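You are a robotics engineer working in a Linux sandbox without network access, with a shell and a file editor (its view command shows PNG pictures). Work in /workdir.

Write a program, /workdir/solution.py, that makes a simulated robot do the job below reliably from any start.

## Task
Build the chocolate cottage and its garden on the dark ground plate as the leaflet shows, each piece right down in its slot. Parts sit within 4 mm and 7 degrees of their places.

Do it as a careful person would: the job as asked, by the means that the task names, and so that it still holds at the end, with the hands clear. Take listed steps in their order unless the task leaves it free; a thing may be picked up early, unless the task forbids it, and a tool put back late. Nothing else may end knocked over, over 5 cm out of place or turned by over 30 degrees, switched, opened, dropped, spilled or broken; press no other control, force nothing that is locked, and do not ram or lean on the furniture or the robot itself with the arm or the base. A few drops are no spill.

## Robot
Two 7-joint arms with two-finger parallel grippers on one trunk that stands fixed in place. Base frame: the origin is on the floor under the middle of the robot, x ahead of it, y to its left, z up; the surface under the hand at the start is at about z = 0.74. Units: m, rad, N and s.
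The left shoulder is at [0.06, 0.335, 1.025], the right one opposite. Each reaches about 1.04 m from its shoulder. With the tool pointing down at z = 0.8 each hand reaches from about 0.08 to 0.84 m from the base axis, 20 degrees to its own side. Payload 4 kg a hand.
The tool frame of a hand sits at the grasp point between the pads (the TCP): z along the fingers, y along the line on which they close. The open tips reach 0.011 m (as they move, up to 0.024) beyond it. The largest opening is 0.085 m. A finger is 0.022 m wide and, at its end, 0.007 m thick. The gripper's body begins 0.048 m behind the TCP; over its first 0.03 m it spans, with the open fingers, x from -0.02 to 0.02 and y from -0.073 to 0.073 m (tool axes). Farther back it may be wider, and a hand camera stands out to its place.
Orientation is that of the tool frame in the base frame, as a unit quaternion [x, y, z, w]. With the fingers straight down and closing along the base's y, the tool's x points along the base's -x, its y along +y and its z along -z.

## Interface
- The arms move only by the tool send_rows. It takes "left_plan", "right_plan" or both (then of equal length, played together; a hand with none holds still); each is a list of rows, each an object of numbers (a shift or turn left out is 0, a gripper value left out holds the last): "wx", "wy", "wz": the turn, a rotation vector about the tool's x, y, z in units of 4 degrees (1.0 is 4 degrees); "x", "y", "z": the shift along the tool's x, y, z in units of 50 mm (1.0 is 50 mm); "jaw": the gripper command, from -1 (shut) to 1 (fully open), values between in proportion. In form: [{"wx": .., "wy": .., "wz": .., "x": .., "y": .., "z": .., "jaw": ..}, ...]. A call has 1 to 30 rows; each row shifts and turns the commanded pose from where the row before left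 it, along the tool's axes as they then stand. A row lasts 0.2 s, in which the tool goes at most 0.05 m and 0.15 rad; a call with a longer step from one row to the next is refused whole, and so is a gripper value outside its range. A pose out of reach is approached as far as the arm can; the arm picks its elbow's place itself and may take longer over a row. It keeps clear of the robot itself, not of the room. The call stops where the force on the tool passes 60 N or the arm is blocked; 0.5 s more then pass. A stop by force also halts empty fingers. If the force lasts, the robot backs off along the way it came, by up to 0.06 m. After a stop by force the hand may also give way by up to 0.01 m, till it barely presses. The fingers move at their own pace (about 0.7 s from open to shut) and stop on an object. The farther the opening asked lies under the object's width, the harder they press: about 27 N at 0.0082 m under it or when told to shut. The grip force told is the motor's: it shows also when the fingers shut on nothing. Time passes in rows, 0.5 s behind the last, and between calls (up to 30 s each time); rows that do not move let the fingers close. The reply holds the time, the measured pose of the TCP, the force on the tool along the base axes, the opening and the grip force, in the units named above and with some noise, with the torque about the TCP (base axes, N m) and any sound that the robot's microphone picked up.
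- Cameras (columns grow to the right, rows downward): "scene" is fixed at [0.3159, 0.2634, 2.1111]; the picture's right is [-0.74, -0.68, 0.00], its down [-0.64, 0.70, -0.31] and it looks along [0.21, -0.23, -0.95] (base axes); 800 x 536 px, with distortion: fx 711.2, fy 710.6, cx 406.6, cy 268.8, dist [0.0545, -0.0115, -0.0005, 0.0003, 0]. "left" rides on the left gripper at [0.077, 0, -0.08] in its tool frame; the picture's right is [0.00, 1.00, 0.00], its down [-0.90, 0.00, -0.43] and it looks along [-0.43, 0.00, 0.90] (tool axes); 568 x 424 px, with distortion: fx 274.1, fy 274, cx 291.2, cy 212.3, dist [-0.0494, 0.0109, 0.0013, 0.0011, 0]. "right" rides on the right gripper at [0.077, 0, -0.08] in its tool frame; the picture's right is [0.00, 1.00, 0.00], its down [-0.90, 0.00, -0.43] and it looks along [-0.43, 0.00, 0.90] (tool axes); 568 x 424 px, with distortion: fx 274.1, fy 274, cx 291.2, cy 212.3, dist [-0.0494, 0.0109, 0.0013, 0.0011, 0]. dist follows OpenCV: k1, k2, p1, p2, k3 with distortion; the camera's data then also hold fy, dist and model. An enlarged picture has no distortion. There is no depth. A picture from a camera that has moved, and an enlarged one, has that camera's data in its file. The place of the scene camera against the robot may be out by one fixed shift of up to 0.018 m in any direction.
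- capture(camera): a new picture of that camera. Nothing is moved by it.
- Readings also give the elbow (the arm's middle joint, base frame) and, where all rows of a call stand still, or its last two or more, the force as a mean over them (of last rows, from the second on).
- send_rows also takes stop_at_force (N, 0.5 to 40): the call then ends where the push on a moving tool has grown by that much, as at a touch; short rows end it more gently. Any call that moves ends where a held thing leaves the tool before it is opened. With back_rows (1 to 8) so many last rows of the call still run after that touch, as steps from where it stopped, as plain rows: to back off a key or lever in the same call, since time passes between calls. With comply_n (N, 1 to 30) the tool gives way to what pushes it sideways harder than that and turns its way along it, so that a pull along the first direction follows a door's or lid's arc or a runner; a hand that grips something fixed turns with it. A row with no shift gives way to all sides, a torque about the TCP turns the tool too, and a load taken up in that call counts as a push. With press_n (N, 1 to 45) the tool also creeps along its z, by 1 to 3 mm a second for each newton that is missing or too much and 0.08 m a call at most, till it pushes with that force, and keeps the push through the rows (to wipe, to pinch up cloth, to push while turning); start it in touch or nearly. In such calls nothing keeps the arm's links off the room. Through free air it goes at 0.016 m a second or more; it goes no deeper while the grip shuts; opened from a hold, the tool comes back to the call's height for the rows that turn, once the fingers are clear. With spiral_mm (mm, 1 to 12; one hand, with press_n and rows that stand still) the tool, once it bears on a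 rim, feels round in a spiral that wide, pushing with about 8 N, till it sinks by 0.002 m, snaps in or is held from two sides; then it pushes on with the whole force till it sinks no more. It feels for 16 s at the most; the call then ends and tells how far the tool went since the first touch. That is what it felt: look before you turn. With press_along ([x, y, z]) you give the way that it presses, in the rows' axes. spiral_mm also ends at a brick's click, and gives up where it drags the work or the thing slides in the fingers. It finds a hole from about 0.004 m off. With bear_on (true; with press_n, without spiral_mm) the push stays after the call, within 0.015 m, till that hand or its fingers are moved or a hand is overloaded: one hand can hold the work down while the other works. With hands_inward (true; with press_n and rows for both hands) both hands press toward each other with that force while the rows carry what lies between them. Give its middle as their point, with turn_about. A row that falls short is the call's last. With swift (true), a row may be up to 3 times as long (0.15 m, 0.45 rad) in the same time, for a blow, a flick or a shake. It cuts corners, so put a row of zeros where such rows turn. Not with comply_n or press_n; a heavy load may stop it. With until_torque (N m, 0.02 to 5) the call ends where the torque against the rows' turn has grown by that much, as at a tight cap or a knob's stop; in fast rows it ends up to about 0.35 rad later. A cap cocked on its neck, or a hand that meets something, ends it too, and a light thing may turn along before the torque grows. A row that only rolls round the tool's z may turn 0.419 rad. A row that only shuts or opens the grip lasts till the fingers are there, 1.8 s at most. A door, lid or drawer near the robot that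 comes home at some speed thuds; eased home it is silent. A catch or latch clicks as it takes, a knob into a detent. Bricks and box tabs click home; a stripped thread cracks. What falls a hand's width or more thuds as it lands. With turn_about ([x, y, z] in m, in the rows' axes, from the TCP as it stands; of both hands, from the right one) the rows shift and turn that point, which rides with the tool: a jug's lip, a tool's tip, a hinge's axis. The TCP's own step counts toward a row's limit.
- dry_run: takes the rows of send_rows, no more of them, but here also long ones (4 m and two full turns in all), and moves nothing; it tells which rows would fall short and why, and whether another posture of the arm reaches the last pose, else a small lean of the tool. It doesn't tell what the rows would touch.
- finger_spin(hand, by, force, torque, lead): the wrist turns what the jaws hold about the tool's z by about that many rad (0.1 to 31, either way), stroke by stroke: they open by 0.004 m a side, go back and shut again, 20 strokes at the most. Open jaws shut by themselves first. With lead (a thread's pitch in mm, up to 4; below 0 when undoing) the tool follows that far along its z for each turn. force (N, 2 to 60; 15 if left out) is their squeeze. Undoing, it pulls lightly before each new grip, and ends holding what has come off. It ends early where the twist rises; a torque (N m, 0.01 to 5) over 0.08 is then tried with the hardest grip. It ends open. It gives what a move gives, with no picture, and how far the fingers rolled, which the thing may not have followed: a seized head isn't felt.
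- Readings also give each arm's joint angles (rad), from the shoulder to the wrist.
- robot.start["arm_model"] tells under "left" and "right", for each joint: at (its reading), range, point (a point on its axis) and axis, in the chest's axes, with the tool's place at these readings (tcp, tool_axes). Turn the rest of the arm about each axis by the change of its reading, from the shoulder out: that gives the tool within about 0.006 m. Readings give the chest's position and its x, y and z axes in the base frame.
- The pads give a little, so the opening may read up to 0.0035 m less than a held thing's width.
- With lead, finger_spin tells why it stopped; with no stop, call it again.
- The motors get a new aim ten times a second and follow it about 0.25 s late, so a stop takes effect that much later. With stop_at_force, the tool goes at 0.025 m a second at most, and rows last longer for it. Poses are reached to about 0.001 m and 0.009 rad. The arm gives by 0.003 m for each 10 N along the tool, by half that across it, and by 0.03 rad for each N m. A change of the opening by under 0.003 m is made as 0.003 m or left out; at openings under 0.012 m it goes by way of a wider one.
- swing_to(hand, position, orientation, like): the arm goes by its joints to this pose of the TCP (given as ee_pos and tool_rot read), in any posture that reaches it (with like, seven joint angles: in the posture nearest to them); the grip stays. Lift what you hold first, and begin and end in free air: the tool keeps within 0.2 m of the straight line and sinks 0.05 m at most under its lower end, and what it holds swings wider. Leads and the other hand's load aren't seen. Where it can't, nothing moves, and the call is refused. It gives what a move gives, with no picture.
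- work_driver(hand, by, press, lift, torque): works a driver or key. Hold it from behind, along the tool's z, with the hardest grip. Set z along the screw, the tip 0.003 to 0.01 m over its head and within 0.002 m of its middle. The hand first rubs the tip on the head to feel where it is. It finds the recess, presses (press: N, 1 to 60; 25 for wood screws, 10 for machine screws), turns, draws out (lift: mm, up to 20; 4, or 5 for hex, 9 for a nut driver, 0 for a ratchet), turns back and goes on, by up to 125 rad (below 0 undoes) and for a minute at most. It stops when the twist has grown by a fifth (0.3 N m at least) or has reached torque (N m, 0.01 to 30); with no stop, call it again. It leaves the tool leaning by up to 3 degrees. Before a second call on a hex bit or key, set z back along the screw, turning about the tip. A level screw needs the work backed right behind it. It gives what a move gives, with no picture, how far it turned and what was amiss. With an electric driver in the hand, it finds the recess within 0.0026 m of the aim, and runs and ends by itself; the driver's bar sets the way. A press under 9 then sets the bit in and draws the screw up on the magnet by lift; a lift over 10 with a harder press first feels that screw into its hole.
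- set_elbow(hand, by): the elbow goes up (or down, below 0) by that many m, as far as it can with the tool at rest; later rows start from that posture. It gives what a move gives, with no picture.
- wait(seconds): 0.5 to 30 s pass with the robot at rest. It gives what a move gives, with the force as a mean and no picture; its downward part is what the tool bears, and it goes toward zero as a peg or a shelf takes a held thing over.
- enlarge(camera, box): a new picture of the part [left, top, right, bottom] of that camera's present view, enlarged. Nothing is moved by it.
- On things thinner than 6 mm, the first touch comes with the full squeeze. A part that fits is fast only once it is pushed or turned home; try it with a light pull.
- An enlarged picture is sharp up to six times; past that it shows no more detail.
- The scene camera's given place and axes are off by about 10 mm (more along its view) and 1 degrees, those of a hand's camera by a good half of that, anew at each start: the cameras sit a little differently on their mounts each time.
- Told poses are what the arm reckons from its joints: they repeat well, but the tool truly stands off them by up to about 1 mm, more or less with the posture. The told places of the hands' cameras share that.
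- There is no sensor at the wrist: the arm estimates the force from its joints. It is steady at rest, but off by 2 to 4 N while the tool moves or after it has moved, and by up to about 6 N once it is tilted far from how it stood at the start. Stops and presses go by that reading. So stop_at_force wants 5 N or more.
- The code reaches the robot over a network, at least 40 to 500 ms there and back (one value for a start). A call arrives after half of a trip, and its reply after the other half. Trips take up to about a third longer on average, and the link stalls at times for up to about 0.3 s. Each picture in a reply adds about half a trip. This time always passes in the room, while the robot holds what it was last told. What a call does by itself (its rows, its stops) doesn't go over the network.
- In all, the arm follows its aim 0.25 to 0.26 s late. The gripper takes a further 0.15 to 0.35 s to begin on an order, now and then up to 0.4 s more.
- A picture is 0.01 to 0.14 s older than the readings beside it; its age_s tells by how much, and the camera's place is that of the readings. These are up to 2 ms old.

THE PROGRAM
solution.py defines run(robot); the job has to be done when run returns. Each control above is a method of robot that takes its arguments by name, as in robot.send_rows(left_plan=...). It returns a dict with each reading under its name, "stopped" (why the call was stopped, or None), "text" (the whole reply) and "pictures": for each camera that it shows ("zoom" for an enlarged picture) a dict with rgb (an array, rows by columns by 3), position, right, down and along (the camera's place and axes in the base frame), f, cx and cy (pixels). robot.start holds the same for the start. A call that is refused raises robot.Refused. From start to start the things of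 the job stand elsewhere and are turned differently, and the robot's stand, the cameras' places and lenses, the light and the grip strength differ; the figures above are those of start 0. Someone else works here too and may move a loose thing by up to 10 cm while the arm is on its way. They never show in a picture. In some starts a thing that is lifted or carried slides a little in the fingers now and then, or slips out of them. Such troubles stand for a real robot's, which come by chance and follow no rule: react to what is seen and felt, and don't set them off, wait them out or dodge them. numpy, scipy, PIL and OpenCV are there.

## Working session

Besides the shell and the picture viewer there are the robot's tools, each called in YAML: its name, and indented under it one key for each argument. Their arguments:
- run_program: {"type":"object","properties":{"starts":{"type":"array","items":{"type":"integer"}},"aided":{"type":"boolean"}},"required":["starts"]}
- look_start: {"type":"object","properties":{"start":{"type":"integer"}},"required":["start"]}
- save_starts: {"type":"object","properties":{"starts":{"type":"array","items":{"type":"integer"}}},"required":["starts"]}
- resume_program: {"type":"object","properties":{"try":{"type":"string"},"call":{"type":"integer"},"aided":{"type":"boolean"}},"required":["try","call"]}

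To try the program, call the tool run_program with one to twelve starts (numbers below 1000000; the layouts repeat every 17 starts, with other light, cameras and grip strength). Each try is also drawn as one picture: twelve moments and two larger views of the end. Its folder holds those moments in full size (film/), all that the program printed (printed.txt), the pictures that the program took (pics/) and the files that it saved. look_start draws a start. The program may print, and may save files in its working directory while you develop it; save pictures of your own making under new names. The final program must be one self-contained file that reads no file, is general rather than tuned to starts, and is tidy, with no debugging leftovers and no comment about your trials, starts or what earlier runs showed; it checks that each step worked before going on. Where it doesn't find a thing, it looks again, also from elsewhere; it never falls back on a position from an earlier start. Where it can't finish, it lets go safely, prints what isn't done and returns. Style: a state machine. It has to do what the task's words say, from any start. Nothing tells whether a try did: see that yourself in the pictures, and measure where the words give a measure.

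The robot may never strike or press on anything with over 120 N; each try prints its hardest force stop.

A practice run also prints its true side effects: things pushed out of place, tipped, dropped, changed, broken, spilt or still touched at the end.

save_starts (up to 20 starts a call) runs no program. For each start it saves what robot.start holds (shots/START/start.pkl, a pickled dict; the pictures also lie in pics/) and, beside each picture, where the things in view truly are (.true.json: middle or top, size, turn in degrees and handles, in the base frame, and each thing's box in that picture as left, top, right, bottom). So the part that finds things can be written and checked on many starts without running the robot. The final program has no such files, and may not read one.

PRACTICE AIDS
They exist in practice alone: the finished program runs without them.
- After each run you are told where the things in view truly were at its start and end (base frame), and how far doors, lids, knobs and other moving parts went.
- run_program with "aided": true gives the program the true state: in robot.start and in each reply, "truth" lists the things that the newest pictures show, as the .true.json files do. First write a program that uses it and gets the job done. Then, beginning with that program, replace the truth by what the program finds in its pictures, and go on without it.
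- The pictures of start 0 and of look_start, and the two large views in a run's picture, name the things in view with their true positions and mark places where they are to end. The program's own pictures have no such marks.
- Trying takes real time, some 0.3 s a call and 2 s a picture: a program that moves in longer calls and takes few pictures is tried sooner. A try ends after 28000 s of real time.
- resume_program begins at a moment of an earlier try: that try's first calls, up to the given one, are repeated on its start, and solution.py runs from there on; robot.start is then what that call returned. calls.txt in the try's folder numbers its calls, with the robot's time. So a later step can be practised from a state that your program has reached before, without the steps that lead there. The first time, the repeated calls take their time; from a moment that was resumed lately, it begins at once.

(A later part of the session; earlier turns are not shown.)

View /workdir/v/fin_a.png

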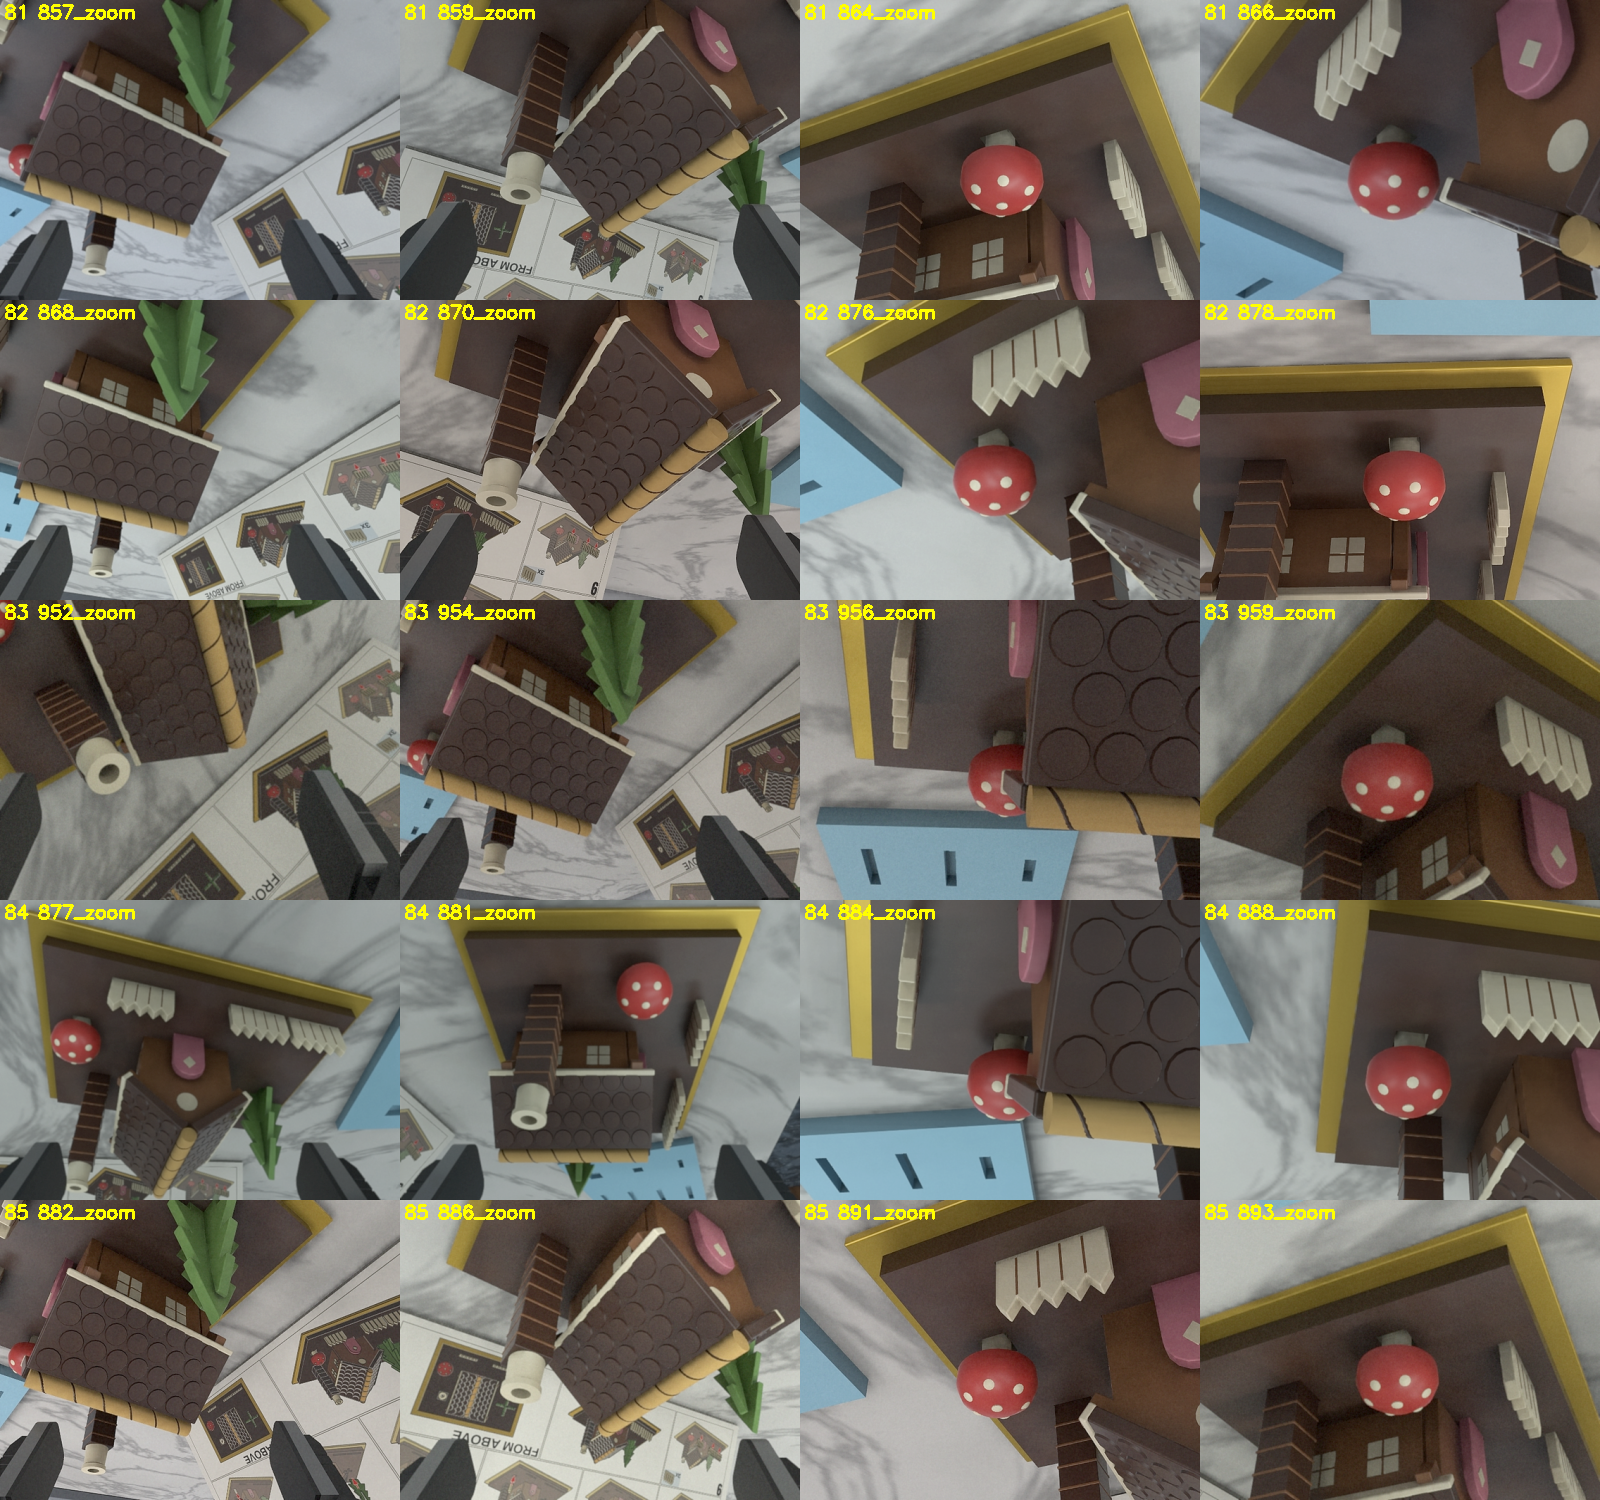

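View /workdir/v/fin_b.png

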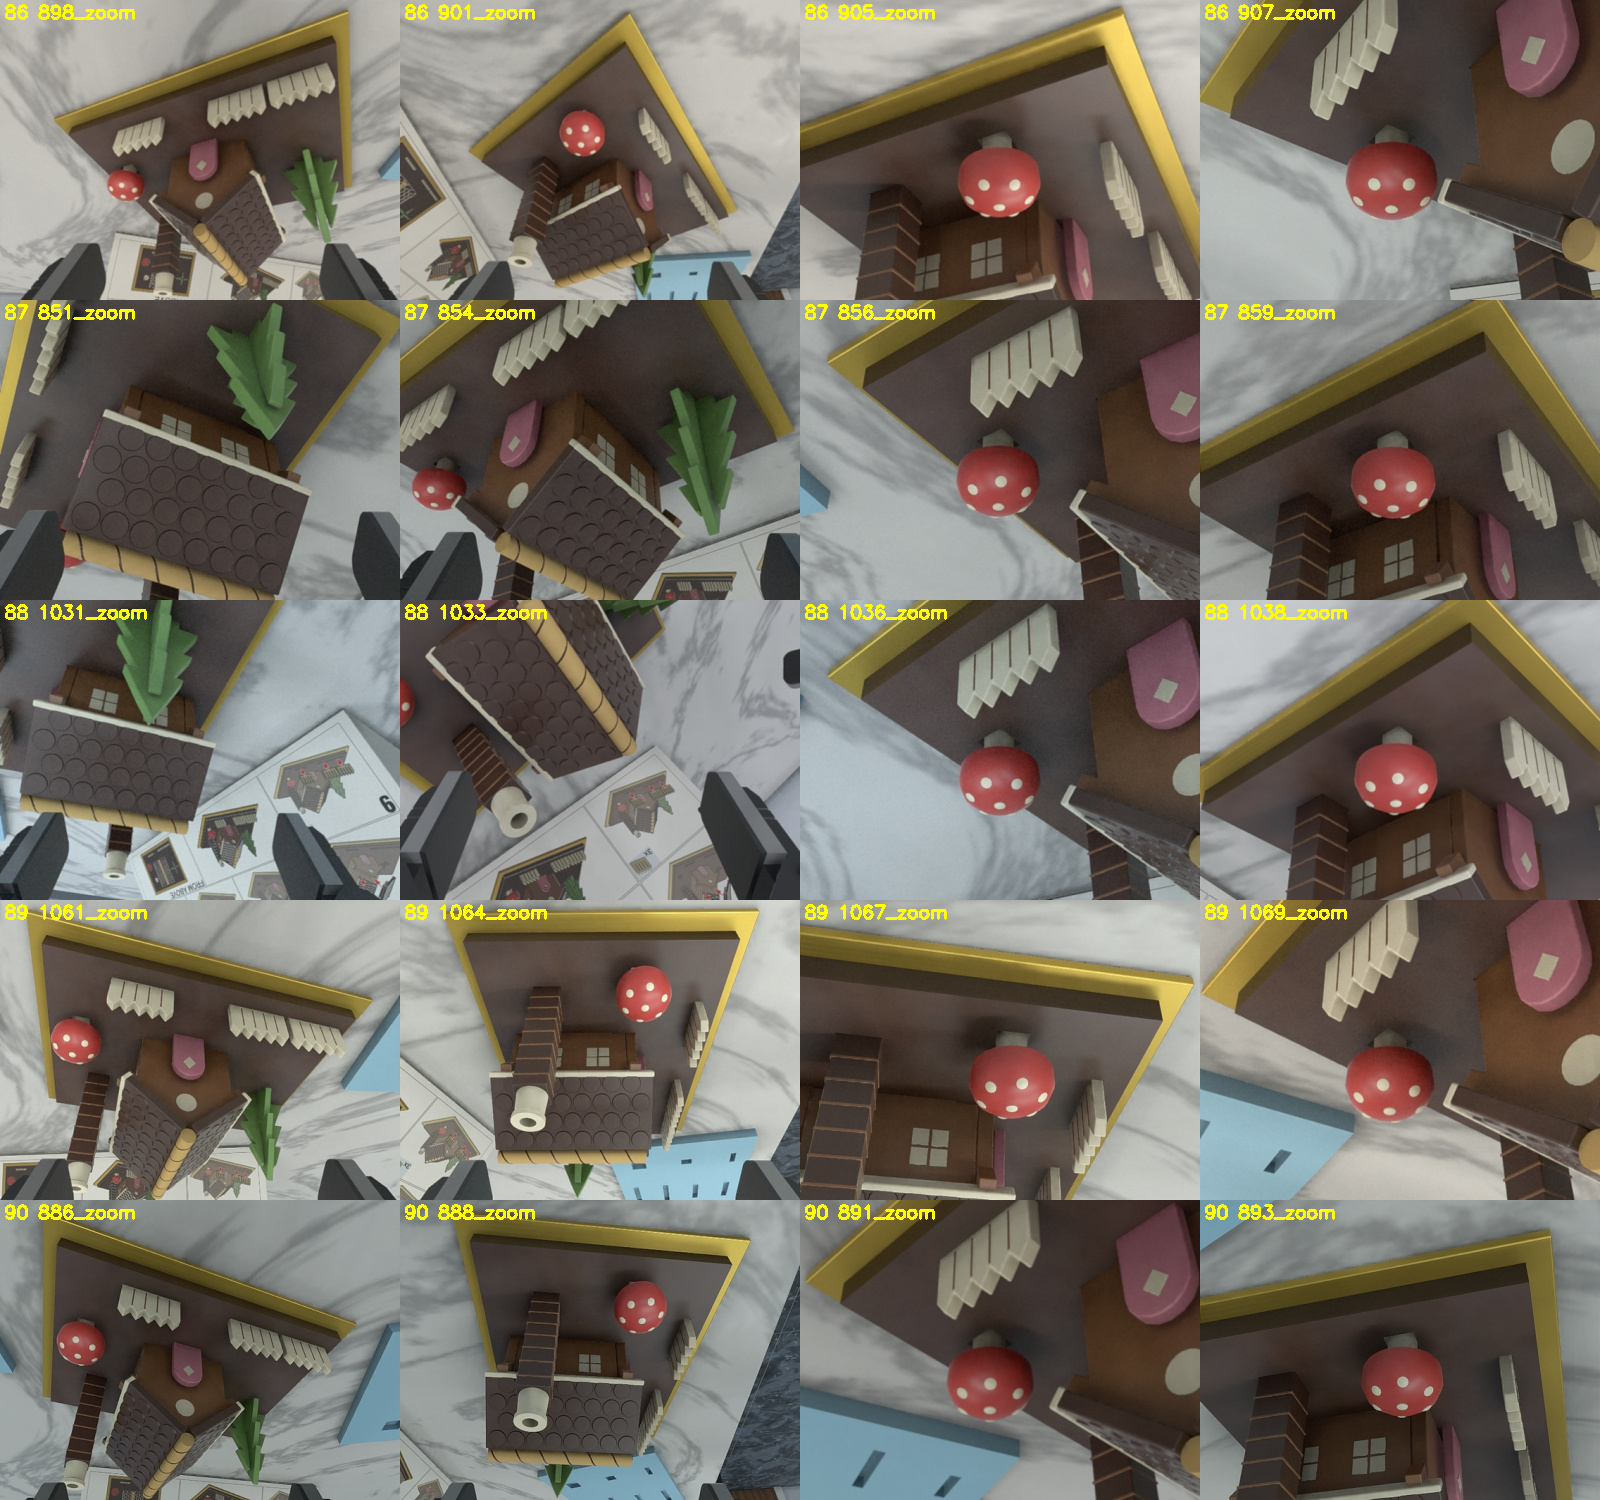

